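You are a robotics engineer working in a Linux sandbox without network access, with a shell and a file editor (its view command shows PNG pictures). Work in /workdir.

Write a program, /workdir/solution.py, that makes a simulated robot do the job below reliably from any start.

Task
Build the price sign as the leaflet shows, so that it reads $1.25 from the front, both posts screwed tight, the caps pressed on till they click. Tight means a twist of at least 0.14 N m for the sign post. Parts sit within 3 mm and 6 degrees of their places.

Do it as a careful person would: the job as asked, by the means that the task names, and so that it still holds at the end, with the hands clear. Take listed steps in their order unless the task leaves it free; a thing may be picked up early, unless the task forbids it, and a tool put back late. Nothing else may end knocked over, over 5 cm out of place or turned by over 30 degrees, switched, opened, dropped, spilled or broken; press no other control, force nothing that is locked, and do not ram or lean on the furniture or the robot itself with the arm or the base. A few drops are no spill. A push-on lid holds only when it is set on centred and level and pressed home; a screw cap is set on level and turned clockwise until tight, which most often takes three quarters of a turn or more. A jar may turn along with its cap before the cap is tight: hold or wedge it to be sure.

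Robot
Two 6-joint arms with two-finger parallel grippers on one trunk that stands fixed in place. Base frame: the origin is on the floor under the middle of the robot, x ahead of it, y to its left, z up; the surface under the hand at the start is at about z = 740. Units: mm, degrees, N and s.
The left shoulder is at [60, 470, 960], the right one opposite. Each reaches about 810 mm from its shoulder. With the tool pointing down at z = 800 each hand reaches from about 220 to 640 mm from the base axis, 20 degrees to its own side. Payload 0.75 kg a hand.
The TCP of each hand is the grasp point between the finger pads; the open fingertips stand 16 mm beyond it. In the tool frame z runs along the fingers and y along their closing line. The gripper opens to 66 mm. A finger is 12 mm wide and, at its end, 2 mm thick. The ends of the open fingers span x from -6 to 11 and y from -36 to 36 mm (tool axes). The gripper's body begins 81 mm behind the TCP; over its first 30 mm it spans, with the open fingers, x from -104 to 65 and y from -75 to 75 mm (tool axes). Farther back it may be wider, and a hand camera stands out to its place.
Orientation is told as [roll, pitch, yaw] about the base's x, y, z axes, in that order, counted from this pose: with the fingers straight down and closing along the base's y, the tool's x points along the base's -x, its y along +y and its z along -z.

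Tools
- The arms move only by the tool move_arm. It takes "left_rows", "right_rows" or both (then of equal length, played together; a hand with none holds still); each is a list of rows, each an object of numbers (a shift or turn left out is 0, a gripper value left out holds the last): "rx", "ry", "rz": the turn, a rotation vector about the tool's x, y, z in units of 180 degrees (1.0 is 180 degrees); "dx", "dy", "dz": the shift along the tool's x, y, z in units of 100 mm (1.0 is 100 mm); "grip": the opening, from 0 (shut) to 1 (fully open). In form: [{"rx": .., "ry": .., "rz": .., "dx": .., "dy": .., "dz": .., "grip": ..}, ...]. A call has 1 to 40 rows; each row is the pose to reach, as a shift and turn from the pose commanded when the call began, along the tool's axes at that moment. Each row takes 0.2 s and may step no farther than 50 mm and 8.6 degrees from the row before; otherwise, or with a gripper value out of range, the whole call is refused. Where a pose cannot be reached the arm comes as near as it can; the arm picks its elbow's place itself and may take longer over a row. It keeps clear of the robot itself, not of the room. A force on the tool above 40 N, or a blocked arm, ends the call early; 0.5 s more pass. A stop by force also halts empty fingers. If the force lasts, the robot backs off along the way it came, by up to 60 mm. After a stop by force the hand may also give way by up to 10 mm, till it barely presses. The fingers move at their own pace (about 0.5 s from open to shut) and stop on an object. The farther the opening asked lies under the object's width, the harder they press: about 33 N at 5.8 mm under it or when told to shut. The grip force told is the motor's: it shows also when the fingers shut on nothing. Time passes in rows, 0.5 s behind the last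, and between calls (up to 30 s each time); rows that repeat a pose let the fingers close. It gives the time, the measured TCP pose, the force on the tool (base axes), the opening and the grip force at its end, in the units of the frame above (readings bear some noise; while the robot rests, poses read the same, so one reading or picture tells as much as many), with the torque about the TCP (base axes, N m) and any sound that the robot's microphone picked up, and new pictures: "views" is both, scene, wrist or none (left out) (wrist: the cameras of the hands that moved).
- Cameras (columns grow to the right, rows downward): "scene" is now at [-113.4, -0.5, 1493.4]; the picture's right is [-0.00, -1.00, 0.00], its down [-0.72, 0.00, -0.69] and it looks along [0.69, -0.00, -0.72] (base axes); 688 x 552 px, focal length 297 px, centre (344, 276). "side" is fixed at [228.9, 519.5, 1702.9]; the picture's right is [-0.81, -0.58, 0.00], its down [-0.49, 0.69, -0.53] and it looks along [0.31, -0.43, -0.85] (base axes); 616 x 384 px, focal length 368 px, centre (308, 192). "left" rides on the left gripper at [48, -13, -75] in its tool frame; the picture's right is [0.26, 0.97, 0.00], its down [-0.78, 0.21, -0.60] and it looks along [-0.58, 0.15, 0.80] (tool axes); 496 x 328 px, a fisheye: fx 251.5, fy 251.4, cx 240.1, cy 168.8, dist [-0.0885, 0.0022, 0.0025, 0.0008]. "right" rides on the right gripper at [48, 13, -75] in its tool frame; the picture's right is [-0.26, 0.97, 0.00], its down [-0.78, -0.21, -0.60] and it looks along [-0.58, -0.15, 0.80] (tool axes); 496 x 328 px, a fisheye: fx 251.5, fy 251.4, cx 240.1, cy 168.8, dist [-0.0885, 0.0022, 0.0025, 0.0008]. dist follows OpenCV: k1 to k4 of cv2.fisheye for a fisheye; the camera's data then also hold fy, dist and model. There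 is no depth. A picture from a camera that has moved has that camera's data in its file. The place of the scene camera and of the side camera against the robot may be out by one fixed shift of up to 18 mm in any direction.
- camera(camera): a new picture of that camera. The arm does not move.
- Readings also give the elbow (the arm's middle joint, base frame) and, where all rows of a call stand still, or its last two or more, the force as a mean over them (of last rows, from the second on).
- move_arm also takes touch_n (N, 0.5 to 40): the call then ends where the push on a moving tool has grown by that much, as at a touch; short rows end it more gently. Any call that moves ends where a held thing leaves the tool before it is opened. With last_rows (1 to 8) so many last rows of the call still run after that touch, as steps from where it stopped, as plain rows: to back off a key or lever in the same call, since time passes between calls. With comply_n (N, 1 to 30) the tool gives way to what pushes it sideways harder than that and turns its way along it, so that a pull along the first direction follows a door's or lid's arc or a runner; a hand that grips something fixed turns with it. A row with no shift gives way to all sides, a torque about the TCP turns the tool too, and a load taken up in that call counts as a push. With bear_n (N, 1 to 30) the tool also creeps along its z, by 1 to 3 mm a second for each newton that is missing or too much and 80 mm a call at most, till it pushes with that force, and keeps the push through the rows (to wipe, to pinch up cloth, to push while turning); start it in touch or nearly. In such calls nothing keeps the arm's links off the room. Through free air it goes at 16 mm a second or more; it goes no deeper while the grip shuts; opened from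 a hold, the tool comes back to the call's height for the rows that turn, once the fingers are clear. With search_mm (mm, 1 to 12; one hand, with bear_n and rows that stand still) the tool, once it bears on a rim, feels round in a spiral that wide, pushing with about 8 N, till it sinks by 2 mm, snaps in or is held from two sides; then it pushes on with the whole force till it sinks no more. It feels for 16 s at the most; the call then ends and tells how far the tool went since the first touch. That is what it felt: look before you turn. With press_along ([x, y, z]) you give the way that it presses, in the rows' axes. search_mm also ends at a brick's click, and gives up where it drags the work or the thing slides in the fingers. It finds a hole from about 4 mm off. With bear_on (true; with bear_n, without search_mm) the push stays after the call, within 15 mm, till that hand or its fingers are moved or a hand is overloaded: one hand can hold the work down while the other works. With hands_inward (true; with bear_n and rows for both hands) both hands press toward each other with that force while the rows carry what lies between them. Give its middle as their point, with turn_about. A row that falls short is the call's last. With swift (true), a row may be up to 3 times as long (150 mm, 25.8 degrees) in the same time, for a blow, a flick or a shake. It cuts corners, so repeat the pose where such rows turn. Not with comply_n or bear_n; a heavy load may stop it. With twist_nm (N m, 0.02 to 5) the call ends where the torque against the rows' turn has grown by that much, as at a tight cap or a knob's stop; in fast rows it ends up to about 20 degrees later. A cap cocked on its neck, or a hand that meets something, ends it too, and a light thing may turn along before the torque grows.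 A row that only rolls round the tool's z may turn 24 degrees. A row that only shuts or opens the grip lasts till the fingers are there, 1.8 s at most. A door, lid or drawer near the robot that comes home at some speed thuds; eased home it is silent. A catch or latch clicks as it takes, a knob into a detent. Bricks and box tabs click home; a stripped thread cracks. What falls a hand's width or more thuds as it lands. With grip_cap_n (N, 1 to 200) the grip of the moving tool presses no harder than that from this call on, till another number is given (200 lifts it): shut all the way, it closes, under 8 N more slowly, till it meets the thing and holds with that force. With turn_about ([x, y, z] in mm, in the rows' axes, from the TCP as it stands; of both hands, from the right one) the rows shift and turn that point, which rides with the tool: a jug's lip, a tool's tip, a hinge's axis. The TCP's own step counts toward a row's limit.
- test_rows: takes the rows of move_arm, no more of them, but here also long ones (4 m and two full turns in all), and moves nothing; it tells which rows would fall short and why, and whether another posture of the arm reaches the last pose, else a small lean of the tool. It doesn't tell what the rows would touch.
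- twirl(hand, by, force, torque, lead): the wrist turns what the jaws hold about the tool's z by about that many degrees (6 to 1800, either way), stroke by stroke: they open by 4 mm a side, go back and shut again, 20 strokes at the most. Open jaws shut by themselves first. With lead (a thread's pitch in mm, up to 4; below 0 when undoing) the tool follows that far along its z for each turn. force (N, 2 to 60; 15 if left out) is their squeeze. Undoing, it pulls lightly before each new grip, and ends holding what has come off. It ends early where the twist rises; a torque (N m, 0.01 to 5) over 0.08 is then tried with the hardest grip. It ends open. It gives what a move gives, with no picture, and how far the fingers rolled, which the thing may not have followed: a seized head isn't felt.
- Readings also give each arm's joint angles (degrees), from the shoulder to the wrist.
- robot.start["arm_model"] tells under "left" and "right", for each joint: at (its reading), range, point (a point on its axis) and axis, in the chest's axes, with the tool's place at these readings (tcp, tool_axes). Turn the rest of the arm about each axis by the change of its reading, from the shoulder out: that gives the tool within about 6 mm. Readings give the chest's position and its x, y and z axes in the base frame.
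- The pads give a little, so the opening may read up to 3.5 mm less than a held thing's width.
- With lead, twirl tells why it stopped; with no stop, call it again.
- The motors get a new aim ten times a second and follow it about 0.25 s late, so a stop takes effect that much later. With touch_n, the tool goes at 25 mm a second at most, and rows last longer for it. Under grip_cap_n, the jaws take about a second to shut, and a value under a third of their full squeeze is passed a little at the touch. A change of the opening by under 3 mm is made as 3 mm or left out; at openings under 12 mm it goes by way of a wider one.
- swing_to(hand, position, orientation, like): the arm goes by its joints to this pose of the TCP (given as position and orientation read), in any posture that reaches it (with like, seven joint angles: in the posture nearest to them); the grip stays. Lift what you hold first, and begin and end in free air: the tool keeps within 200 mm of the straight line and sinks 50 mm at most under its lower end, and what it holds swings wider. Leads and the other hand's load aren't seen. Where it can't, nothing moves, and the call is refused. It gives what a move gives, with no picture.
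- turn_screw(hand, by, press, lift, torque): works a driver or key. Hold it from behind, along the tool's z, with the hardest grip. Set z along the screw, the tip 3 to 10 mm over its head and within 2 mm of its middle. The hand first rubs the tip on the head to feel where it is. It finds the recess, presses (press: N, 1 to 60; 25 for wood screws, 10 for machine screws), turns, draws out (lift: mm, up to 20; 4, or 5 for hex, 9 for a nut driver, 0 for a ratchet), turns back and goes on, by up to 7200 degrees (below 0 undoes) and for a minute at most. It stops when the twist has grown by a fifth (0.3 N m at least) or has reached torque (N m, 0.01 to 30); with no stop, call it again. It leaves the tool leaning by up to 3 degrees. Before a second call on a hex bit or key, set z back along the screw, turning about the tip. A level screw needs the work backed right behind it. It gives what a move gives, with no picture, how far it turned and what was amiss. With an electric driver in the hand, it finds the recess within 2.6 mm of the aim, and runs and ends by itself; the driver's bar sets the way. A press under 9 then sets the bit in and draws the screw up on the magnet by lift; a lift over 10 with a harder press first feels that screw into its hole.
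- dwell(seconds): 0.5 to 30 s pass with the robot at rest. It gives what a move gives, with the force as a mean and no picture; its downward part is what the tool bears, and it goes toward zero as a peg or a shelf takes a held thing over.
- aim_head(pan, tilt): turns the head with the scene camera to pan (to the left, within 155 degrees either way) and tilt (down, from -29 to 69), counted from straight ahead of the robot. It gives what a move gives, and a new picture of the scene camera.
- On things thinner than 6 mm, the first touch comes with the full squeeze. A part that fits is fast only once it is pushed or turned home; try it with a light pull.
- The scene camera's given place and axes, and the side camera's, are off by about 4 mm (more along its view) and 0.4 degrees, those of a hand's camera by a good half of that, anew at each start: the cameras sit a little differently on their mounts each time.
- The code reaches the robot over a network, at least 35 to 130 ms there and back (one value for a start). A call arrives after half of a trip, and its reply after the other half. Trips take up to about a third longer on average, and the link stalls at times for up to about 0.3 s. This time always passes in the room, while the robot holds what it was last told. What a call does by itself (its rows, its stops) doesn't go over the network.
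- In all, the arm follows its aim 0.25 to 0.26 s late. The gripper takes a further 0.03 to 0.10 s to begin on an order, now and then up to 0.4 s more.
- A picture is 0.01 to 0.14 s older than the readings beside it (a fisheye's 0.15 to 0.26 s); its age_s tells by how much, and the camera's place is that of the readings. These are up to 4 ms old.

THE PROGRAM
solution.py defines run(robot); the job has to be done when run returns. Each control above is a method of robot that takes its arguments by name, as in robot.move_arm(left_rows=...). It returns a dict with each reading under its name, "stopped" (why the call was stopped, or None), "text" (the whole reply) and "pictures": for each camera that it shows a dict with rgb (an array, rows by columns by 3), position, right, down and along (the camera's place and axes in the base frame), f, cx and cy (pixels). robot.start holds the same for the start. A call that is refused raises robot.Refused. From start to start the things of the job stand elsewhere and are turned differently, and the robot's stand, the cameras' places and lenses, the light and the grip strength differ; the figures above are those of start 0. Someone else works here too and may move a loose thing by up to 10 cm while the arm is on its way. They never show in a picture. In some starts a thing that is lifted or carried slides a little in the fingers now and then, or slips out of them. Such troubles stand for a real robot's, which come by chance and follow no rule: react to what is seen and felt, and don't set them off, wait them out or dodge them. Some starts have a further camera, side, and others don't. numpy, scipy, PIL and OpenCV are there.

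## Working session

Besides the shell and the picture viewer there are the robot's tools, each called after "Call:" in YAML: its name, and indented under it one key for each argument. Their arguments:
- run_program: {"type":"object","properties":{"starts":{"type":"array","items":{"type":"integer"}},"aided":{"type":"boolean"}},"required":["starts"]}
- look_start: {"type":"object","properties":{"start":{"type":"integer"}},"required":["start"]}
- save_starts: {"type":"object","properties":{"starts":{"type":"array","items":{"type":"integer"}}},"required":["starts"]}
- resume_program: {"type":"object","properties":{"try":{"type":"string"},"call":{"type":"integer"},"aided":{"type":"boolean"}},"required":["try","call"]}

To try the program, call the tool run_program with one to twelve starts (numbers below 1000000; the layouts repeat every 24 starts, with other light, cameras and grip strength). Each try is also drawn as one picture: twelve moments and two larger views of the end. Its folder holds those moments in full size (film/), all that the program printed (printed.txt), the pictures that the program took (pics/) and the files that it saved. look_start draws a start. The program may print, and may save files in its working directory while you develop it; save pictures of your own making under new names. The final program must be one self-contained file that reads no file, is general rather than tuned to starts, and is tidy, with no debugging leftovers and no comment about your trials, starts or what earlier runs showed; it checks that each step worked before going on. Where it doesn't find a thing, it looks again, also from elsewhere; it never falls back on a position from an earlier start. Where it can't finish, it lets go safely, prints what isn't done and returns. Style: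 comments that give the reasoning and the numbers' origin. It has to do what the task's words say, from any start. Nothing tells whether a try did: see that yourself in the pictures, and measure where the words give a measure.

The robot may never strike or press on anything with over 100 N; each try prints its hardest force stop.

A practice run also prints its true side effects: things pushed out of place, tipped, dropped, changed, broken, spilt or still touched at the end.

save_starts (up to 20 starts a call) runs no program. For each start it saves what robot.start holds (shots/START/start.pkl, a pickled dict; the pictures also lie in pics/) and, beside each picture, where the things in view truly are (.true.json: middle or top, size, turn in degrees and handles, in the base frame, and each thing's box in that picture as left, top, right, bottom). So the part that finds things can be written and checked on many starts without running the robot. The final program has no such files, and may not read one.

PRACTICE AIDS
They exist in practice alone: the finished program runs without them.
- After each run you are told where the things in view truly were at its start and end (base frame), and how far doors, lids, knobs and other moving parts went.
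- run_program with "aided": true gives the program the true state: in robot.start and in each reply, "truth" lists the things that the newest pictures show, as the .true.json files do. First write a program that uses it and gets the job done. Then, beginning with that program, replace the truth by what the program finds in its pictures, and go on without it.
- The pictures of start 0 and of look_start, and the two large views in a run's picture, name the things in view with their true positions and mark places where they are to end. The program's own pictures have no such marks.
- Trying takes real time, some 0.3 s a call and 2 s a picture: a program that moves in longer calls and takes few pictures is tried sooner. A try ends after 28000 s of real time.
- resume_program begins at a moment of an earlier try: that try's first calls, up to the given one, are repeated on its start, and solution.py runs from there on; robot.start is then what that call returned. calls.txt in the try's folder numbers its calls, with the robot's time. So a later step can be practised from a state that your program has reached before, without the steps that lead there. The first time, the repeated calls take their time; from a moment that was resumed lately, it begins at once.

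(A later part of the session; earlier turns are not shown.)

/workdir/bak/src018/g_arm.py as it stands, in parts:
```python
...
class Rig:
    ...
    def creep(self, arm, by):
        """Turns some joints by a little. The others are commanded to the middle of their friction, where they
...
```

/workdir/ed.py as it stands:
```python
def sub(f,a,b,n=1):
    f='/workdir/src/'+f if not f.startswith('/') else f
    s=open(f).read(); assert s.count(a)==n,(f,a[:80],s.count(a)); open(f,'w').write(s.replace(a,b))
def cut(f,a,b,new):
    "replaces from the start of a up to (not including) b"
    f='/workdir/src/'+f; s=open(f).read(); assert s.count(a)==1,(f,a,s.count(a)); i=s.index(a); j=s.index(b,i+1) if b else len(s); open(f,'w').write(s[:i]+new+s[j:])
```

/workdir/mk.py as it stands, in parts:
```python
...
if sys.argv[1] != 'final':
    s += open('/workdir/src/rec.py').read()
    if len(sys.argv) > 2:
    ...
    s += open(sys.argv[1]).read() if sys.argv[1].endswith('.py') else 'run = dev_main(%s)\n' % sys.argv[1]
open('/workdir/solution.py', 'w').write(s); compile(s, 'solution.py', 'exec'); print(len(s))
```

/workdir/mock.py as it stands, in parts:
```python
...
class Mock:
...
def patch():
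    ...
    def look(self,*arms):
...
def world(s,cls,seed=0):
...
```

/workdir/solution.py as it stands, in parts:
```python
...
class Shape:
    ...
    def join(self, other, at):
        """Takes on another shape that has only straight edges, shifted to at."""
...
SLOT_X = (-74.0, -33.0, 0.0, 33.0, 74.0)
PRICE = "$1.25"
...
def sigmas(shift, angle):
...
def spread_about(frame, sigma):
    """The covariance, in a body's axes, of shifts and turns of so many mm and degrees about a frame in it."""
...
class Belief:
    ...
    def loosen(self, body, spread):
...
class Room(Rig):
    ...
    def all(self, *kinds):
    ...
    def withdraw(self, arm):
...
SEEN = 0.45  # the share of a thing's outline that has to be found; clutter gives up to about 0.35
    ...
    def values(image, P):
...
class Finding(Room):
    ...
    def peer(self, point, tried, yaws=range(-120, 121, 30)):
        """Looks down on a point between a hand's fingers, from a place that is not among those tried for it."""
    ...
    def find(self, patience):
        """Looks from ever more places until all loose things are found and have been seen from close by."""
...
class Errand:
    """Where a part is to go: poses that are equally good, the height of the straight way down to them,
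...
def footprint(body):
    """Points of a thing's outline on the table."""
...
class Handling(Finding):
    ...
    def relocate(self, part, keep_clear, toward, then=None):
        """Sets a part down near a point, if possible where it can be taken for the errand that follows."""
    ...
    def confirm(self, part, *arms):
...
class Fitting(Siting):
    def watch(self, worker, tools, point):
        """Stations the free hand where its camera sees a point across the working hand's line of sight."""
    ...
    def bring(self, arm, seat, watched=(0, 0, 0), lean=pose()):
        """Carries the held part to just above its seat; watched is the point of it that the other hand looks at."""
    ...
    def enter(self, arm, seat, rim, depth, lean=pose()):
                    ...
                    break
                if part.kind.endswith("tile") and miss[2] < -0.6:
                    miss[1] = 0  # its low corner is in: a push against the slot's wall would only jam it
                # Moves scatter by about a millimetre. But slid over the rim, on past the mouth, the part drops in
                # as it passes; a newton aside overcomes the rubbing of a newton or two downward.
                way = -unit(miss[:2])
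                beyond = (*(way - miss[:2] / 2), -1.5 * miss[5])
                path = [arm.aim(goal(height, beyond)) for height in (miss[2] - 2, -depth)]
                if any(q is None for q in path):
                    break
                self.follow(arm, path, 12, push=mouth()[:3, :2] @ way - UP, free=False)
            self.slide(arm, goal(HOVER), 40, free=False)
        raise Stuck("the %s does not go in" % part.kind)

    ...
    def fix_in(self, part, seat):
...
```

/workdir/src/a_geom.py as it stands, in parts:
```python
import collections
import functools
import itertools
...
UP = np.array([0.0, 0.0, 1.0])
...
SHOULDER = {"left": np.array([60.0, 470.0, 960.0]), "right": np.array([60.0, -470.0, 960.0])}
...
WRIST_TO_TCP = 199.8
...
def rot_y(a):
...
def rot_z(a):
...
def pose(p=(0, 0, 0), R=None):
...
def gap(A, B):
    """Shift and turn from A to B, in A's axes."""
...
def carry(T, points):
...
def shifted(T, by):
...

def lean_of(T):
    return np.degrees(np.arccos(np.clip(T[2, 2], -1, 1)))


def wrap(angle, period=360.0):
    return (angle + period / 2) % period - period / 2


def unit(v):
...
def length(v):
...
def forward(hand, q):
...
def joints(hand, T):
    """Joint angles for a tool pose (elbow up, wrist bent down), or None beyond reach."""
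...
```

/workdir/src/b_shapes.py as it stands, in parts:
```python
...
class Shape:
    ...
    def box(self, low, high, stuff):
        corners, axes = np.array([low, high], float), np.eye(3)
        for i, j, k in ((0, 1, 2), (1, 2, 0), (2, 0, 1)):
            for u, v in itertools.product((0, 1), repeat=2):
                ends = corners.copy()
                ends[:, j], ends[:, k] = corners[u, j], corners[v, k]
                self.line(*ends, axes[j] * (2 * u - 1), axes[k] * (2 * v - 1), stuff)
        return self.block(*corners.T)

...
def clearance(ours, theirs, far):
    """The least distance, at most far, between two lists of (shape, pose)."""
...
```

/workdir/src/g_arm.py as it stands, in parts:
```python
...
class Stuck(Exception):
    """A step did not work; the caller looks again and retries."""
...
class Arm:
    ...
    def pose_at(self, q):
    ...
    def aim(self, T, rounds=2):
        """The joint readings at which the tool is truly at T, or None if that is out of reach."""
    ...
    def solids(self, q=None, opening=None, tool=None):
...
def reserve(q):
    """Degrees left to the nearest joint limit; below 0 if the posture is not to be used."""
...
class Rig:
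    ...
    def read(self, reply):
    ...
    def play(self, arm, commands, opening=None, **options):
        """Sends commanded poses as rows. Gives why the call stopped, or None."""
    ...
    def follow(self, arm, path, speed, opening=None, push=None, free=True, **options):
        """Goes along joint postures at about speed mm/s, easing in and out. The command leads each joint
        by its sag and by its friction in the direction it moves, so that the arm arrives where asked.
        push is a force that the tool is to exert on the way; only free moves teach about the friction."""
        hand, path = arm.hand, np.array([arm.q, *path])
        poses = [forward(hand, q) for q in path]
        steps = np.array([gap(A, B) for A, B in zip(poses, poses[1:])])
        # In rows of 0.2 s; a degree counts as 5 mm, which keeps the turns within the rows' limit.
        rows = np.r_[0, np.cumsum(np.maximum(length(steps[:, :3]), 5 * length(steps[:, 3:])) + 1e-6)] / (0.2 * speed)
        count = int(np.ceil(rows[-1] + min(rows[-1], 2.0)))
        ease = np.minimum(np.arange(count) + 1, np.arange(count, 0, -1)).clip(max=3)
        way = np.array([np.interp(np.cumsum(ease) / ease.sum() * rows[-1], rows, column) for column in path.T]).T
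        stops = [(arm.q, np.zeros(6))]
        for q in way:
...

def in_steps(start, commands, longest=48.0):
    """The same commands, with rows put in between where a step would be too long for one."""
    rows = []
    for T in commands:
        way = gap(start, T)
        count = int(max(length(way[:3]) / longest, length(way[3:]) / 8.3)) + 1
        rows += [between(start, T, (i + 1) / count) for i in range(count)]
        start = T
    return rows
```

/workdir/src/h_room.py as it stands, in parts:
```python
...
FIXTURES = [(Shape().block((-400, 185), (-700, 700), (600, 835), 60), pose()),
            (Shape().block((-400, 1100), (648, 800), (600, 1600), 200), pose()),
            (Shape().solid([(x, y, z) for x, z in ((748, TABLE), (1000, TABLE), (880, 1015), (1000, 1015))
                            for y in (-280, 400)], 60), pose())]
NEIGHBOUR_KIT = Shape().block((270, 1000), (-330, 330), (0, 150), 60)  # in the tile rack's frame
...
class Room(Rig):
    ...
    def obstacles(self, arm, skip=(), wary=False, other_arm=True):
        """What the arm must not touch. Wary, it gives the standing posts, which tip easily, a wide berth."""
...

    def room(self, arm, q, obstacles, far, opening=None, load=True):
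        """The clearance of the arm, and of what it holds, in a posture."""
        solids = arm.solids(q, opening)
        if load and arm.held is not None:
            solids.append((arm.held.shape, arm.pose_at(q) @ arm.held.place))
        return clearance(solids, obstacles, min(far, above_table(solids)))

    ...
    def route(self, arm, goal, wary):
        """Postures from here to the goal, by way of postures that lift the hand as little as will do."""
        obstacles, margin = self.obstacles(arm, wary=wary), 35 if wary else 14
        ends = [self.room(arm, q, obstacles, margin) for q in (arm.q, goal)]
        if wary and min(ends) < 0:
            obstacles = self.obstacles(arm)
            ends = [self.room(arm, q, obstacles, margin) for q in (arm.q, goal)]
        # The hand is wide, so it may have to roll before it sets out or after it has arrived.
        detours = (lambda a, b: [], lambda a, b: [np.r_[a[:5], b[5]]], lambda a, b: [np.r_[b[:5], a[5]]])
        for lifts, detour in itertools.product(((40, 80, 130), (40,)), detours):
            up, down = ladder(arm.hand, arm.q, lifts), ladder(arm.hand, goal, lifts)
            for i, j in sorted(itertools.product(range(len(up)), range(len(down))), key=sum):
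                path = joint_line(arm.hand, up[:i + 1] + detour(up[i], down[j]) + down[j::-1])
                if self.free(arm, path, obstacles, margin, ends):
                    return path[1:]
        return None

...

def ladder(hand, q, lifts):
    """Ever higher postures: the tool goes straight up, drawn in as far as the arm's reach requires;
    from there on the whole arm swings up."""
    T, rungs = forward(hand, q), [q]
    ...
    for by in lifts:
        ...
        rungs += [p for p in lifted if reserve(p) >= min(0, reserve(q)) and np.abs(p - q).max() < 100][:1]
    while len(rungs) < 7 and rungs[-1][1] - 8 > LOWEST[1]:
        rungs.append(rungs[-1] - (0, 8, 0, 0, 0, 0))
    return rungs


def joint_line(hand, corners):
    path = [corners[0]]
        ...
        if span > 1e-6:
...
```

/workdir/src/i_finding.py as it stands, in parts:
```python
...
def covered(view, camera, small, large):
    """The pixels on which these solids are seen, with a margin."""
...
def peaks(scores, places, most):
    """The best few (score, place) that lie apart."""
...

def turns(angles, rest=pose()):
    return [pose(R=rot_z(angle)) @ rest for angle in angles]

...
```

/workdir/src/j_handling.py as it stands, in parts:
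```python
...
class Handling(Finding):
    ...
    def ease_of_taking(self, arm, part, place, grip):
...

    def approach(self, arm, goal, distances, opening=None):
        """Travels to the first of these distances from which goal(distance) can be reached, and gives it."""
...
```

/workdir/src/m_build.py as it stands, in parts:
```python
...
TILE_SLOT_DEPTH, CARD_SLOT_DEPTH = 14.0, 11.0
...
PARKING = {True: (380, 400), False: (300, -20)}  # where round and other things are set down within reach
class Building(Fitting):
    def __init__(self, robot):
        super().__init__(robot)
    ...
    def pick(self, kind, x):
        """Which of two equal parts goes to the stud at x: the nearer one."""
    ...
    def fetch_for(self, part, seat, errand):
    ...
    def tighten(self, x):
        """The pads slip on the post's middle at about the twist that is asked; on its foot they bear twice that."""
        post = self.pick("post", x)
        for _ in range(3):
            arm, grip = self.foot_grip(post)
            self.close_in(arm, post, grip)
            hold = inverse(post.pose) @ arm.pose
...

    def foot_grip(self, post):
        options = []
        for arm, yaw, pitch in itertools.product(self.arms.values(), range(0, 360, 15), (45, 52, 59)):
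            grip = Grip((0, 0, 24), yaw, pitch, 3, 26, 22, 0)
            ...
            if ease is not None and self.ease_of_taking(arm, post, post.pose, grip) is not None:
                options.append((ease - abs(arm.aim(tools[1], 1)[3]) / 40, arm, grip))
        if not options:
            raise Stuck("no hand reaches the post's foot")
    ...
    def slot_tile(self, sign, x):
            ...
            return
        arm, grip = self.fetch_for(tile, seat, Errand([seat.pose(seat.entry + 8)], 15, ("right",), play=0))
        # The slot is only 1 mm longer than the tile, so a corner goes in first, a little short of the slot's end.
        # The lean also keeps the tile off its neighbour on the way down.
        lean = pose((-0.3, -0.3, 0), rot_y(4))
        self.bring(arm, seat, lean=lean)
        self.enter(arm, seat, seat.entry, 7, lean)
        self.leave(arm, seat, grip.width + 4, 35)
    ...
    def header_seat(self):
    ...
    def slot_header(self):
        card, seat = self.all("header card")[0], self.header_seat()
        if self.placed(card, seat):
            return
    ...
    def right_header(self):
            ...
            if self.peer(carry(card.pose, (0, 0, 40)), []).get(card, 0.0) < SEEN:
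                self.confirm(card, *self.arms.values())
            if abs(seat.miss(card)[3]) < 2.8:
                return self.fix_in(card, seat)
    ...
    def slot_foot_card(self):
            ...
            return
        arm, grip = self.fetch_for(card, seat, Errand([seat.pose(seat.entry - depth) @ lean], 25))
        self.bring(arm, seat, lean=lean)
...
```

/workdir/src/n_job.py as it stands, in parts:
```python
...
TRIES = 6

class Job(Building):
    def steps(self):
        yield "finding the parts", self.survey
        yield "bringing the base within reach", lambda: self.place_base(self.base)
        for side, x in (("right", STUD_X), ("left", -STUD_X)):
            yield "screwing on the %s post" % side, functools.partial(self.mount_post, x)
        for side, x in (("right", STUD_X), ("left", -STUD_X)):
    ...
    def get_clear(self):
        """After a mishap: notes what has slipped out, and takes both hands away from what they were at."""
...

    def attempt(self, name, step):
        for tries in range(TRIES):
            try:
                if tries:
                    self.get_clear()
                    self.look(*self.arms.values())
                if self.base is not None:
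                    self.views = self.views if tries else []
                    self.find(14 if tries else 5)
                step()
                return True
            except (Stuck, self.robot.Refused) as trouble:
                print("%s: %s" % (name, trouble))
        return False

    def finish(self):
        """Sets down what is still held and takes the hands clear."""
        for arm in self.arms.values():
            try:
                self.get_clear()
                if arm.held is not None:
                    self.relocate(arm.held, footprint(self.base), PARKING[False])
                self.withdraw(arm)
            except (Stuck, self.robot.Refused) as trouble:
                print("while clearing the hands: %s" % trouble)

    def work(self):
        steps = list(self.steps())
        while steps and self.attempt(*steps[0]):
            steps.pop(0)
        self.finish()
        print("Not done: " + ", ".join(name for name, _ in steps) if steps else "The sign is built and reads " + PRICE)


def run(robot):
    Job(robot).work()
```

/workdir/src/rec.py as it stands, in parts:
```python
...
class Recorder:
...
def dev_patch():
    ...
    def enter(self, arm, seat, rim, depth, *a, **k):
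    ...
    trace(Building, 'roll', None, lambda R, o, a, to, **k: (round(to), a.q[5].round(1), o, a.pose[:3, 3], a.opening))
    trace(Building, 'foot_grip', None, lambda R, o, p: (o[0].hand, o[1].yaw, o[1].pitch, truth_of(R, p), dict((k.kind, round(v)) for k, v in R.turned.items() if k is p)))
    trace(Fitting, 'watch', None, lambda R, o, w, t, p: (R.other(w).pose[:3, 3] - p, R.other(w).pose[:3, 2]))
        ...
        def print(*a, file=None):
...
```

```bash
cd /workdir && cat > /tmp/e1.py <<'E'
import sys; sys.path.insert(0,'/workdir')
from ed import sub, cut
sub('a_geom.py','import collections\n','''"""Builds the price sign so that it reads $1.25.

The arms are soft and lie millimetres from where they read, while the slots and bores have less than one
millimetre of play. So nothing is done by the readings alone: the parts' edges are fitted to the hand cameras'
pictures, one filter turns these fits into the true places of parts and hands, and each part is steered into its
seat while both cameras watch. The base is first slid to where both arms reach it; then the leaflet's steps
follow in their order, each checked by a look, the grip's width, the twist or the click, and tried again if it failed.
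"""
import collections
''')
cut('a_geom.py','def lean_of(T):','def wrap(','')
sub('g_arm.py','''        hand, path = arm.hand, np.array([arm.q, *path])
''','''        if any(q is None for q in path):
            raise Stuck("a move is out of the %s arm's reach" % arm.hand)
        hand, path = arm.hand, np.array([arm.q, *path])
''')
cut('m_build.py','''        arm, grip = self.fetch_for(tile, seat, Errand([seat.pose(seat.entry + 8)]''','''        self.bring(arm, seat, lean=lean)
        self.enter(arm, seat, seat.entry, 7, lean)''','''        # The slot is only 1 mm longer than the tile, so a corner goes in first, a little short of the slot's end.
        # The lean also keeps a finger off the tile on the left; in the last slot, more would put the other on the post.
        lean = pose((-0.3, -0.3, 0), rot_y(2 if x == SLOT_X[-1] else 4))
        arm, grip = self.fetch_for(tile, seat, Errand([seat.pose(seat.entry - 3) @ lean], 26, ("right",), play=0))
''')
sub('m_build.py','''        post = self.pick("post", x)
        for _ in range(3):
            arm, grip = self.foot_grip(post)
''','''        post, tried = self.pick("post", x), []
        for _ in range(3):
            arm, grip = self.foot_grip(post, tried)
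            tried.append(grip.yaw)
''')
sub('m_build.py','''    def foot_grip(self, post):
        options = []
''','''    def foot_grip(self, post, tried):
        """The joints' friction, which shows in the twist, differs with the posture; so each try takes a new one."""
        options = []
''')
sub('m_build.py','''                options.append((ease - abs(arm.aim(tools[1], 1)[3]) / 40, arm, grip))
''','''                used = sum(abs(wrap(yaw - old)) < 25 for old in tried)
                options.append((ease - abs(arm.aim(tools[1], 1)[3]) / 40 - 2 * used, arm, grip))
''')
cut('m_build.py','''        card, seat = self.all("header card")[0], self.header_seat()
        for tries in range(4):''','''                self.confirm(card, *self.arms.values())
            if abs(seat''','''        """Leaning by 4 degrees, its middle would be 3 mm out of place. Each look measures the lean afresh."""
        card, seat, tried = self.all("header card")[0], self.header_seat(), []
        for tries in range(4):
            self.fix_in(card, seat)
            self.belief.loosen(card, spread_about(pose(UP * CARD_SLOT_DEPTH / 2), sigmas(0.1, (3.0, 0.1, 0.1))))
            if self.peer(carry(card.pose, (0, 0, 40)), tried).get(card, 0.0) < SEEN:
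''')
cut('n_job.py','    def attempt(self, name, step):','def run(robot):','''    def attempt(self, name, step):
        """Does a step, after a mishap again from a new look at everything. Tells whether it is done."""
        for tries in range(TRIES):
            try:
                if tries:
                    self.get_clear()
                    self.look(*self.arms.values())
                if self.base is not None:
                    self.views = self.views if tries else []
                    self.find(14 if tries else 5)
                step()
                return True
            except self.mishaps as trouble:
                print("%s: %s" % (name, trouble))
        return False

    def finish(self):
        """Sets what is still held down on a free spot of the table and takes the hands clear."""
        for arm, _ in itertools.product(self.arms.values(), range(3)):
            try:
                self.get_clear()
                if arm.held is not None:
                    self.relocate(arm.held, footprint(self.base), PARKING[False])
                self.withdraw(arm)
            except self.mishaps as trouble:
                print("clearing the %s hand: %s" % (arm.hand, trouble))

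    def work(self):
        steps = list(self.steps())
        try:
            while steps and self.attempt(*steps[0]):
                steps.pop(0)
        finally:
            self.finish()
            print("Not done: " + ", ".join(name for name, _ in steps) if steps else "The sign is built and reads " + PRICE)


''')
sub('n_job.py','''class Job(Building):
''','''class Job(Building):
    @property
    def mishaps(self):
        return Stuck, self.robot.Refused, np.linalg.LinAlgError

''')
sub('/workdir/src/rec.py',"lambda R, o, p: (o[0].hand, o[1].yaw","lambda R, o, p, t: (o[0].hand, o[1].yaw")
E
python /tmp/e1.py && python mk.py final && cat > dead.py <<'E'
import ast,re,collections
s=open('/workdir/solution.py').read(); t=ast.parse(s)
used=collections.Counter()
for n in ast.walk(t):
    if isinstance(n,ast.Name) and isinstance(n.ctx,ast.Load): used[n.id]+=1
    if isinstance(n,ast.Attribute) and isinstance(n.ctx,ast.Load): used[n.attr]+=1
    if isinstance(n,ast.keyword): used['kw:'+str(n.arg)]+=1
for n in ast.walk(t):
    if isinstance(n,(ast.FunctionDef,ast.ClassDef)) and not used[n.name] and not n.name.startswith('__'): print('def',n.name)
    if isinstance(n,ast.Attribute) and isinstance(n.ctx,ast.Store) and not used[n.attr]: print('attr',n.attr)
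    if isinstance(n,ast.FunctionDef):
        loads={m.id for m in ast.walk(n) if isinstance(m,ast.Name) and isinstance(m.ctx,ast.Load)}
        for m in ast.walk(n):
            if isinstance(m,ast.Name) and isinstance(m.ctx,ast.Store) and m.id not in loads and m.id!='_': print('local',n.name,m.id)
        for a in n.args.args:
            if a.arg not in loads and a.arg!='self': print('arg',n.name,a.arg)
        d=n.args.args[len(n.args.args)-len(n.args.defaults):]
        for a in d:
            pos=[x.arg for x in n.args.args if x.arg!='self'].index(a.arg)
            calls=[c for c in ast.walk(t) if isinstance(c,ast.Call) and getattr(c.func,'attr',getattr(c.func,'id',None))==n.name]
            if n.name!='__init__' and not any(len(c.args)>pos or any(isinstance(x,ast.Starred) for x in c.args) or any(k.arg in(a.arg,None) for k in c.keywords) for c in calls): print('default never overridden',n.name,a.arg)
for n in t.body:
    if isinstance(n,ast.Assign):
        for m in ast.walk(n.targets[0]):
            if isinstance(m,ast.Name) and not used[m.id]: print('const',m.id)
print('long lines',sum(len(l)>125 for l in s.split('\n')),max(map(len,s.split('\n'))))
E
python dead.py; cat mock.py | head -120
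```

```text
139852
default never overridden wrap period
default never overridden in_steps longest
arg joint_line hand
default never overridden turns rest
def run
local box i
default never overridden room load
local slot_foot_card grip
long lines 5 134
# offline kinematic mock: python mock.py 'code using R' layouts...
from dev import *; exec(source()); from lay import things; import traceback
KINDS = {'sign base': 'base', 'sign post': 'post', 'post cap': 'cap', 'tile rail': 'tile rail', 'grooved rail': 'grooved rail'}
class Mock:
    class Refused(Exception): pass
    def __init__(s):
        s.cmd={h:forward(h,REST[h]+sag(h,REST[h])) for h in HANDS}; s.q={h:REST[h].copy() for h in HANDS}; s.w={h:66. for h in HANDS}; s.clock=0; s.n=0; s.strain={h:0 for h in HANDS}; s.start=s.reply()
    def reply(s):
        r=dict(clock=s.clock,stopped=None,text='',pictures={})
        for h in HANDS:
            T=forward(h,s.q[h]); r[h+'_position']=T[:3,3]; r[h+'_orientation']=Rotation.from_matrix(T[:3,:3]@DOWN).as_euler('xyz',degrees=True); r[h+'_joint angles']=np.insert(s.q[h],2,0); r[h+'_grip_width']=s.w[h]; r[h+'_contact_force']=np.zeros(3); r[h+'_torque']=UP*.3
        return r
    def move_arm(s,**k):
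        s.n+=1
        for h in HANDS:
            rows=k.get(h+'_rows')
            if rows:
                assert len(rows)<=40; prev=pose(); s.clock+=.2*len(rows)+.6
                for w in rows:
                    T=nudge(np.array([w[k] for k in("dx","dy","dz","rx","ry","rz")])*sigmas(100.,180.)); g=gap(prev,T); prev=T
                    assert length(g[:3])<=50 and (length(g[3:])<=8.6 or length(g[:5])<.01 and abs(g[5])<=24),g
                    if 'grip' in w: s.w[h]=w['grip']*66
                s.cmd[h]=s.cmd[h]@T
        return s.reply()
    def dwell(s,seconds): s.n+=1; s.clock+=seconds+.4; return s.reply()
def patch():
    f0=Rig.follow
    def follow(self,arm,path,*a,**k):
        assert all(q is not None for q in path)
        self.robot.q[arm.hand]=np.array(path[-1]); out=f0(self,arm,path,*a,**k)
        if k.get('push') is not None and abs(k['push'][2])>10: self.clicks+=1
        return 'torque' if 'twist_nm' in k else out
    Rig.follow=follow
    def look(self,*arms):
        self.call('dwell',seconds=.5)
        for b in self.all('post'):
            if b.parent is self.base: b.place=b.place.copy(); b.place[2,3]=POST_SEAT
        return {b:1. for b in self.bodies}
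    Finding.look=look
    def clasp(self,arm,grip,what): self.grip(arm,grip.width); V and print('   %s takes %s yaw %d pitch %d at %s t=%d'%(arm.hand,what,grip.yaw,grip.pitch,grip.point,self.robot.clock)); LOG.append(what[:2]+what[-1]+':'+arm.hand[0]+str(grip.pitch)+('/%d'%gap(grip.place,grip.approach)[3].round() if 'card' in what else ''))
    Handling.clasp=clasp
    r0=Building.roll
    def roll(self,arm,to,**k):
        r0(self,arm,to,**k); self.robot.q[arm.hand][5]=to; self.read(self.robot.reply()); return 'torque' if k else None
    Building.roll=roll
V=False; LOG=[]
def world(s,cls,seed=0):
    R=cls(Mock()); rng=np.random.default_rng(seed+s)
    for a in R.arms.values():
        a.command=R.robot.cmd[a.hand]
        if seed: a.errors[:]=rng.normal(size=len(ARM_SIGMAS))*ARM_SIGMAS; a.refresh()
    for t in things(s):
        x,y,_=t['centre']; n=t['name']
        if n in KINDS: R.add(KINDS[n],standing(x,y,t['yaw']),np.zeros(6))
        if n=='five tile':
            rack=R.add('rack',standing(588,y-78,-90),np.zeros(6))
            for (k,p),sign in zip(CONTENTS['rack'],'53$.271'): R.tiles[sign]=R.add(k,pose(p),np.zeros(6),rack)
        if n=='red header card':
            st=R.add('stand',standing(638,y,-90),np.zeros(6)); R.add('header card',pose((0,22,4.5)),np.zeros(6),st); R.add('foot card',pose((0,-22,4.5)),np.zeros(6),st)
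    for b in R.bodies: b.checked=True
    R.base=R.all('base')[0]
    return R
if __name__=='__main__':
    patch(); V='-v' in sys.argv; cls=Job if 'Job' in globals() else Building; seed=int(next((a[2:] for a in sys.argv if a.startswith('-s')),0))
    for s in [int(a) for a in sys.argv[1:] if a[0]!='-'] or range(24):
        R=world(s,cls,seed); t=time.process_time(); LOG.clear(); err=''
        try:
            for name,step in list(R.steps())[1:]: step()
            R.finish()
        except Stuck as e: err='STUCK '+name+': '+str(e)+' '+' '.join(f.name for f in traceback.extract_tb(e.__traceback__)[2:])
        print(s,'cpu %.0f'%(time.process_time()-t),'t=%d'%R.robot.clock,' '.join(LOG),err,flush=True)
```

```bash
cd /workdir && cat > /tmp/e2.py <<'E'
import sys; sys.path.insert(0,'/workdir')
from ed import sub, cut
sub('a_geom.py','''def wrap(angle, period=360.0):
    return (angle + period / 2) % period - period / 2''','''def wrap(angle):
    return (angle + 180) % 360 - 180''')
sub('g_arm.py','def in_steps(start, commands, longest=48.0):','def in_steps(start, commands):')
sub('g_arm.py','where a step would be too long for one."""','where a step would come near a row\'s 50 mm or 8.6 degrees."""')
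sub('g_arm.py','length(way[:3]) / longest,','length(way[:3]) / 48,')
sub('h_room.py','def joint_line(hand, corners):','def joint_line(corners):')
sub('h_room.py','joint_line(arm.hand, up','joint_line(up')
sub('i_finding.py','''def turns(angles, rest=pose()):
    return [pose(R=rot_z(angle)) @ rest for angle in angles]''','''def turns(angles):
    return [pose(R=rot_z(angle)) for angle in angles]''')
sub('h_room.py','opening=None, load=True):','opening=None):')
sub('h_room.py','if load and arm.held is not None:','if arm.held is not None:')
sub('b_shapes.py','for i, j, k in ((0, 1, 2), (1, 2, 0), (2, 0, 1)):','for j, k in ((1, 2), (2, 0), (0, 1)):')
sub('m_build.py','arm, grip = self.fetch_for(card, seat, Errand([seat.pose(seat.entry - depth) @ lean], 25))','arm, _ = self.fetch_for(card, seat, Errand([seat.pose(seat.entry - depth) @ lean], 25))')
E
python /tmp/e2.py; python mk.py final; awk 'length>125{print FILENAME": "FNR": "$0}' src/[a-z]_*.py; cat mockall.sh; (OMP_NUM_THREADS=1 python mock.py 0 1 2 3 4 5 6 7 8 9 10 11 -s3 > m1.txt 2>&1 &) ; (OMP_NUM_THREADS=1 python mock.py 12 13 14 15 16 17 18 19 20 21 22 23 -s3 > m2.txt 2>&1 &) ; sleep 560; cat m1.txt m2.txt | cut -c1-330
```

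```text
139750
src/i_finding.py: 68:             found += [(score, shifted(rest, at)) for score, at in peaks(values(image, places[:, None] + turned), places, most)]
src/i_finding.py: 206:         hidden = covered(view, camera, small, FIXTURES + [(NEIGHBOUR_KIT, rack.pose) for rack in known if rack.kind == "rack"])
src/j_handling.py: 263:         height = next((h for h in range(25, 140, 10) if clearance([(part.shape, shifted(part.pose, h * UP))], obstacles, 4) >= 4), 25)
src/k_site.py: 168:                 options.append((len(path) - grip.cost / 3 - creep[len(path) - 2] / 3 - abs(path[0][5]) / 300, path, arm, grip))
src/l_fitting.py: 169:         options = [(self.ease_of_taking(arm, part, part.pose, poke), arm, poke) for arm in self.arms.values() for poke in pokes]
(python mock.py $1 0 1 2 3 4 5 6 7 8 9 10 11 > /tmp/a.txt 2>&1 & python mock.py $1 12 13 14 15 16 17 18 19 20 21 22 23 > /tmp/b.txt 2>&1; wait; cat /tmp/a.txt /tmp/b.txt | sed -E 's/(pot:l0 )+/P /; s/(tie:r[0-9]+ |poe:r[0-9]+ )+/T /; s/pot:l45 //g' | cut -c1-250 > /tmp/c.txt; grep -c -v STUCK /tmp/c.txt; grep -E "STUCK|Error" /tmp/c.txt)
0 cpu 143 t=862 til:l0 std:l0 std:l0 pot:l0 pot:l0 pot:l0 pot:l0 pot:l0 pot:l0 pot:l0 pot:l0 pot:l0 pot:l0 pot:l0 pot:l0 pot:l0 pot:l0 pot:l0 pot:l0 pot:l0 pot:l0 pot:l45 pot:l45 til:l15 grl:r0 tie:r32 tie:r32 poe:r32 tie:r44 tie:r44 grl:l15 cap:l0 cap:l0 hed:l15/-2 fod:l0/0 STUCK a last look at the header: no free path for the 
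1 cpu 107 t=921 pot:l0 std:l35 std:l20 std:l0 pot:l0 pot:l0 pot:l0 pot:l0 pot:l0 pot:l0 pot:l0 pot:l0 pot:l0 pot:l0 pot:l0 pot:l0 pot:l0 pot:l0 pot:l0 pot:l0 pot:l0 pot:l0 pot:l45 pot:l45 til:r0 til:l0 grl:r0 tie:r32 tie:r32 poe:r32 tie:r38 tie:r44 grl:l15 cap:l0 cap:l0 hed:l-30/0 fod:l0/0 
2 cpu 66 t=951 std:r20 std:l35 std:l20 pot:l0 pot:l0 pot:l0 pot:l0 pot:l0 pot:l0 pot:l0 pot:l0 pot:l0 pot:l0 pot:l0 pot:l0 pot:l0 pot:l0 pot:l0 pot:l0 pot:l0 pot:l0 pot:l45 pot:l45 til:r0 til:l15 grl:r0 tie:r32 tie:r32 poe:r32 tie:r38 tie:r44 grl:l15 cap:l0 cap:l0 hed:l-30/2 fod:l0/0 
3 cpu 56 t=887 std:r20 std:l0 std:l0 pot:l0 pot:l0 pot:l0 pot:l0 pot:l0 pot:l0 pot:l0 pot:l0 pot:l0 pot:l0 pot:l0 pot:l0 pot:l0 pot:l0 pot:l0 pot:l0 pot:l0 pot:l0 pot:l52 pot:l45 til:l15 grl:r0 tie:r32 tie:r32 poe:r32 tie:r38 tie:r44 grl:l15 cap:l0 cap:l0 hed:l-30/4 fod:l0/0 
4 cpu 76 t=848 til:l0 std:l0 std:l0 pot:l0 pot:l0 pot:l0 pot:l0 pot:l0 pot:l0 pot:l0 pot:l0 pot:l0 pot:l0 pot:l0 pot:l0 pot:l0 pot:l0 pot:l0 pot:l0 pot:l0 pot:l0 pot:l45 pot:l45 til:l0 grl:r0 tie:r32 tie:r32 poe:r32 tie:r38 tie:r44 grl:l15 cap:l0 cap:l0 hed:l-30/2 fod:l0/0 
5 cpu 85 t=931 std:l0 std:l0 std:l0 pot:l0 pot:l0 pot:l0 pot:l0 pot:l0 pot:l0 pot:l0 pot:l0 pot:l0 pot:l0 pot:l0 pot:l0 pot:l0 pot:l0 pot:l0 pot:l0 pot:l0 pot:l0 pot:l45 pot:l52 til:r0 til:l15 grl:r0 tie:r32 tie:r32 poe:r32 tie:r38 tie:r44 grl:l15 cap:l0 cap:l0 hed:l-30/2 fod:l0/0 
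12 cpu 92 t=973 std:r20 std:l48 std:l35 std:l20 std:l0 pot:l0 pot:l0 pot:l0 pot:l0 pot:l0 pot:l0 pot:l0 pot:l0 pot:l0 pot:l0 pot:l0 pot:l0 pot:l0 pot:l0 pot:l0 pot:l0 pot:l0 pot:l0 pot:l45 pot:l45 til:r0 til:l0 grl:r0 tie:r38 tie:r32 poe:r26 tie:r38 tie:r44 grl:l15 cap:l0 cap:l0 hed:l-30/0 fod:l0/0 
13 cpu 98 t=927 std:l0 std:l20 std:l0 pot:l0 pot:l0 pot:l0 pot:l0 pot:l0 pot:l0 pot:l0 pot:l0 pot:l0 pot:l0 pot:l0 pot:l0 pot:l0 pot:l0 pot:l0 pot:l0 pot:l0 pot:l0 pot:l45 pot:l52 til:r0 til:l15 grl:r0 tie:r26 tie:r32 poe:r32 tie:r38 tie:r44 grl:l15 cap:l0 cap:l0 hed:l30/-2 fod:l0/0 
14 cpu 138 t=854 std:l48 std:l20 pot:l0 pot:l0 pot:l0 pot:l0 pot:l0 pot:l0 pot:l0 pot:l0 pot:l0 pot:l0 pot:l0 pot:l0 pot:l0 pot:l0 pot:l0 pot:l0 pot:l0 pot:l0 pot:l45 pot:l45 til:l15 grl:r0 tie:r32 tie:r32 poe:r32 tie:r44 tie:r44 grl:l15 cap:l0 cap:l0 hed:l-30/2 fod:l0/0 
15 cpu 100 t=923 std:l48 std:l20 std:l0 pot:l0 pot:l0 pot:l0 pot:l0 pot:l0 pot:l0 pot:l0 pot:l0 pot:l0 pot:l0 pot:l0 pot:l0 pot:l0 pot:l0 pot:l0 pot:l0 pot:l0 pot:l0 pot:l45 pot:l45 til:r0 til:l15 grl:r15 tie:r32 tie:r32 poe:r32 tie:r38 tie:r44 grl:l15 cap:l0 cap:l0 hed:l30/-2 fod:l0/0 
```

```bash
cd /workdir && sleep 420; cat m1.txt m2.txt | sed -E 's/(pot:l0 )+/P /; s/pot:l45 //g; s/std:\w+ //g' | cut -c1-300
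```

```text
0 cpu 143 t=862 til:l0 P til:l15 grl:r0 tie:r32 tie:r32 poe:r32 tie:r44 tie:r44 grl:l15 cap:l0 cap:l0 hed:l15/-2 fod:l0/0 STUCK a last look at the header: no free path for the left arm peer travel
1 cpu 107 t=921 P pot:l0 pot:l0 pot:l0 pot:l0 pot:l0 pot:l0 pot:l0 pot:l0 pot:l0 pot:l0 pot:l0 pot:l0 pot:l0 pot:l0 pot:l0 pot:l0 pot:l0 pot:l0 til:r0 til:l0 grl:r0 tie:r32 tie:r32 poe:r32 tie:r38 tie:r44 grl:l15 cap:l0 cap:l0 hed:l-30/0 fod:l0/0 
2 cpu 66 t=951 P til:r0 til:l15 grl:r0 tie:r32 tie:r32 poe:r32 tie:r38 tie:r44 grl:l15 cap:l0 cap:l0 hed:l-30/2 fod:l0/0 
3 cpu 56 t=887 P pot:l52 til:l15 grl:r0 tie:r32 tie:r32 poe:r32 tie:r38 tie:r44 grl:l15 cap:l0 cap:l0 hed:l-30/4 fod:l0/0 
4 cpu 76 t=848 til:l0 P til:l0 grl:r0 tie:r32 tie:r32 poe:r32 tie:r38 tie:r44 grl:l15 cap:l0 cap:l0 hed:l-30/2 fod:l0/0 
5 cpu 85 t=931 P pot:l52 til:r0 til:l15 grl:r0 tie:r32 tie:r32 poe:r32 tie:r38 tie:r44 grl:l15 cap:l0 cap:l0 hed:l-30/2 fod:l0/0 
6 cpu 95 t=835 P til:l0 grl:l0 tie:r38 tie:r38 poe:r38 tie:r44 tie:r44 grl:l15 cap:l0 cap:l0 hed:l15/-2 fod:l0/0 
7 cpu 85 t=892 P pot:l52 til:r0 til:l15 grl:r0 tie:r32 tie:r32 poe:r32 tie:r38 tie:r44 grl:l15 cap:l0 cap:l0 hed:l-30/2 fod:l0/0 
8 cpu 108 t=995 P til:r0 til:l15 grl:r15 tie:r32 tie:r32 poe:r32 tie:r38 tie:r44 grl:l15 cap:l0 cap:l0 hed:l-30/4 fod:l0/0 
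9 cpu 53 t=951 til:l0 pot:l25 P til:r0 til:l0 grl:r0 tie:r38 tie:r32 poe:r26 tie:r38 tie:r44 grl:l15 cap:l0 cap:l0 hed:l-30/2 fod:l0/0 
10 cpu 100 t=851 P til:r0 til:l15 grl:r0 tie:r32 tie:r38 poe:r26 tie:r44 tie:r44 grl:l15 cap:l0 cap:l0 hed:l-15/2 fod:l0/0 
12 cpu 92 t=973 P til:r0 til:l0 grl:r0 tie:r38 tie:r32 poe:r26 tie:r38 tie:r44 grl:l15 cap:l0 cap:l0 hed:l-30/0 fod:l0/0 
13 cpu 98 t=927 P pot:l52 til:r0 til:l15 grl:r0 tie:r26 tie:r32 poe:r32 tie:r38 tie:r44 grl:l15 cap:l0 cap:l0 hed:l30/-2 fod:l0/0 
14 cpu 138 t=854 P til:l15 grl:r0 tie:r32 tie:r32 poe:r32 tie:r44 tie:r44 grl:l15 cap:l0 cap:l0 hed:l-30/2 fod:l0/0 
15 cpu 100 t=923 P til:r0 til:l15 grl:r15 tie:r32 tie:r32 poe:r32 tie:r38 tie:r44 grl:l15 cap:l0 cap:l0 hed:l30/-2 fod:l0/0 
16 cpu 175 t=993 til:r15 P pot:l52 til:r0 til:l0 grl:r0 tie:r32 tie:r32 poe:r32 tie:r38 tie:r44 grl:l15 cap:l0 cap:l0 hed:l-30/2 fod:l0/0 
17 cpu 75 t=907 P til:r0 til:l0 grl:r0 tie:r38 tie:r32 poe:r26 tie:r32 tie:r44 grl:l0 cap:l0 cap:l0 hed:l-30/0 fod:l0/0 
18 cpu 152 t=1081 P pot:l0 pot:l0 pot:l0 pot:l0 pot:l0 pot:l0 pot:l0 pot:l0 pot:l0 pot:l0 pot:l0 pot:l0 pot:l0 pot:l0 pot:l0 pot:l0 pot:l0 pot:l0 til:r0 til:l15 grl:r0 tie:r26 tie:r32 poe:r26 tie:r38 tie:r44 grl:l15 cap:l0 cap:l0 hed:l30/-2 fod:l0/0 
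19 cpu 71 t=951 P til:r15 til:l0 grl:r0 tie:r38 tie:r32 poe:r32 tie:r38 tie:r44 grl:l15 cap:l15 cap:l0 hed:l30/-2 fod:l0/0 
```

```bash
cd /workdir && cat > t89.py <<'E'
import mock; from mock import *
patch(); R=world(0,Job,3)
for name,step in list(R.steps())[1:-1]: step()
import pickle,io
st=dict(q={h:a.q for h,a in R.arms.items()})
for h,a in R.arms.items():
    print(h,a.q,a.opening,gap(R.base.pose,a.pose)[:3],a.pose[:3,2],'room',R.room(a,a.q,R.obstacles(a),40),R.room(a,a.q,R.obstacles(a,other_arm=False),40))
r0=Room.route
def route(self,arm,goal,wary):
    o=r0(self,arm,goal,wary); print('route',arm.hand,arm.q,'->',goal,wary,o is not None)
    if o is None and not wary:
        ob=self.obstacles(arm)
        print(' up',[(round(self.room(arm,q,ob,40),1),(arm.pose_at(q)[:3,3]-arm.pose[:3,3]).round()) for q in ladder(arm.hand,arm.q,(40,80,130))])
        print(' down',[round(self.room(arm,q,ob,40),1) for q in ladder(arm.hand,goal,(40,80,130))])
        for q in ladder(arm.hand,arm.q,(40,80,130))[:3]: print([(b.kind,[round(clearance([s],[(b.shape,b.pose)],20),1) for s in arm.solids(q)]) for b in self.bodies if clearance(arm.solids(q),[(b.shape,b.pose)],20)<20])
    return o
Room.route=route
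try: R.right_header()
except Stuck as e: print(e)
R.finish()
E
sleep 200; OMP_NUM_THREADS=1 python t89.py 2>&1 | sed 's/np.float64//g; s/array//g' | cut -c1-400;  cat m1.txt m2.txt | grep -c -v STUCK
```

```text
left [  61.93   55.9    51.35  -16.22   94.61 -130.85] 66.0 [ -3.01 -52.66  97.71] [ 0.12  0.42 -0.9 ] room 11.082701039718788 11.082701039718788
right [  33.35   25.68  121.75  102.33   49.37 -143.59] 66.0 [  50.86 -210.77  113.61] [ 0.    0.88 -0.47] room 40 40
route left [  61.93   55.9    51.35  -16.22   94.61 -130.85] -> [ 32.02  19.24  80.77   0.92  82.33 -86.65] True False
route right [  33.35   25.68  121.75  102.33   49.37 -143.59] -> [ 11.04 -28.52 120.86   0.    87.66  11.04] True True
route left [  61.93   55.9    51.35  -16.22   94.61 -130.85] -> [ 32.02  19.24  80.77   0.92  82.33 -86.65] True False
route left [  61.93   55.9    51.35  -16.22   94.61 -130.85] -> [ 32.02  19.24  80.77   0.92  82.33 -86.65] False False
 up [((11.1), ([0., 0., 0.])), ((9.0), ([-1.,  1., 40.])), ((16.9), ([-1.,  2., 80.])), ((15.1), ([ -2.,   4., 130.])), (40, ([ -4.,   8., 199.])), (40, ([-11.,  21., 267.])), (40, ([-22.,  42., 333.]))]
 down [40, 40, 40, 40, 40, 40, 40]
[('point tile', [(17.6), 20, 20, 20, 20, 20]), ('tile', [(17.6), 20, 20, 20, 20, 20]), ('tile', [(17.6), 20, 20, 20, 20, 20]), ('grooved rail', [(11.1), 20, 20, 20, 20, 20]), ('header card', [(18.5), 20, (20.0), 20, 20, 20])]
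[('point tile', [(16.5), 20, 20, 20, 20, 20]), ('tile', [(16.6), 20, 20, 20, 20, 20]), ('tile', [(16.5), 20, 20, 20, 20, 20]), ('grooved rail', [(9.0), 20, 20, 20, 20, 20]), ('header card', [(17.9), 20, 20, 20, 20, 20])]
[('header card', [(16.9), 20, 20, 20, 20, 20])]
no free path for the left arm
route left [  63.69   60.19   32.53  -16.51  109.02 -133.6 ] -> [ 11.04 -28.52 120.86  -0.    87.66  11.04] True False
route left [  63.69   60.19   32.53  -16.51  109.02 -133.6 ] -> [ 11.04 -28.52 120.86  -0.    87.66  11.04] False True
23
```

```bash
cd /workdir && cat > /tmp/e3.py <<'E'
import sys; sys.path.insert(0,'/workdir')
from ed import sub, cut
sub('h_room.py','''        for lifts, detour in itertools.product(((40, 80, 130), (40,)), detours):
            up, down = ladder(arm.hand, arm.q, lifts), ladder(arm.hand, goal, lifts)
''','''        for (back, lifts), detour in itertools.product(((0, (40, 80, 130)), (0, (40,)), (50, (40, 80))), detours):
            up, down = ladder(arm.hand, arm.q, back, lifts), ladder(arm.hand, goal, 0, lifts)
''')
cut('h_room.py','def ladder(hand, q, lifts):','    while len(rungs) < 7','''def ladder(hand, q, back, lifts):
    """Ever higher postures: the tool goes back along its fingers, then straight up, drawn in as far as the arm's
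    reach requires; from there on the whole arm swings up."""
    T, rungs = forward(hand, q) @ pose((0, 0, -back)), [q]
    inward = unit((SHOULDER[hand] - T[:3, 3] + T[:3, 2] * WRIST_TO_TCP) * (1, 1, 0))
    for by in (0, *lifts) if back else lifts:
        lifted = (joints(hand, shifted(T, by * (UP + share * inward))) for share in (0, 0.25, 0.5))
        rungs += [p for p in lifted if reserve(p) >= min(0, reserve(q)) and np.abs(p - q).max() < 100][:1]
''')
sub('i_finding.py','''            found += [(score, shifted(rest, at)) for score, at in peaks(values(image, places[:, None] + turned), places, most)]
''','''            scores = values(image, places[:, None] + turned)
            found += [(score, shifted(rest, at)) for score, at in peaks(scores, places, most)]
''')
sub('i_finding.py','''        hidden = covered(view, camera, small, FIXTURES + [(NEIGHBOUR_KIT, rack.pose) for rack in known if rack.kind == "rack"])
''','''        large = FIXTURES + [(NEIGHBOUR_KIT, rack.pose) for rack in known if rack.kind == "rack"]
        hidden = covered(view, camera, small, large)
''')
sub('j_handling.py','''        height = next((h for h in range(25, 140, 10) if clearance([(part.shape, shifted(part.pose, h * UP))], obstacles, 4) >= 4), 25)
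''','''        clear = (h for h in range(25, 140, 10) if clearance([(part.shape, shifted(part.pose, h * UP))], obstacles, 4) >= 4)
        height = next(clear, 25)
''')
sub('k_site.py','''                options.append((len(path) - grip.cost / 3 - creep[len(path) - 2] / 3 - abs(path[0][5]) / 300, path, arm, grip))
''','''                score = len(path) - grip.cost / 3 - creep[len(path) - 2] / 3 - abs(path[0][5]) / 300
                options.append((score, path, arm, grip))
''')
sub('l_fitting.py','''        options = [(self.ease_of_taking(arm, part, part.pose, poke), arm, poke) for arm in self.arms.values() for poke in pokes]
''','''        options = [(self.ease_of_taking(arm, part, part.pose, poke), arm, poke)
                   for arm in self.arms.values() for poke in pokes]
''')
E
python /tmp/e3.py; sed -i 's/ladder(arm.hand,arm.q,(40/ladder(arm.hand,arm.q,0,(40/g; s/ladder(arm.hand,goal,(40/ladder(arm.hand,goal,0,(40/' t89.py; OMP_NUM_THREADS=1 python t89.py 2>&1 | sed 's/np.float64//g; s/array//g' | cut -c1-200; cp -r src bak/src022; python mk.py 'limit=2400,tries=6'
```

```text
left [  61.93   55.9    51.35  -16.22   94.61 -130.85] 66.0 [ -3.01 -52.66  97.71] [ 0.12  0.42 -0.9 ] room 11.082701039718788 11.082701039718788
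right [  33.35   25.68  121.75  102.33   49.37 -143.59] 66.0 [  50.86 -210.77  113.61] [ 0.    0.88 -0.47] room 40 40
route left [  61.93   55.9    51.35  -16.22   94.61 -130.85] -> [ 32.02  19.24  80.77   0.92  82.33 -86.65] True True
route left [ 32.02  19.24  80.77   0.92  82.33 -86.65] -> [ 11.04 -28.52 120.86  -0.    87.66  11.04] True True
route right [  33.35   25.68  121.75  102.33   49.37 -143.59] -> [ 11.04 -28.52 120.86   0.    87.66  11.04] True True
150346
```

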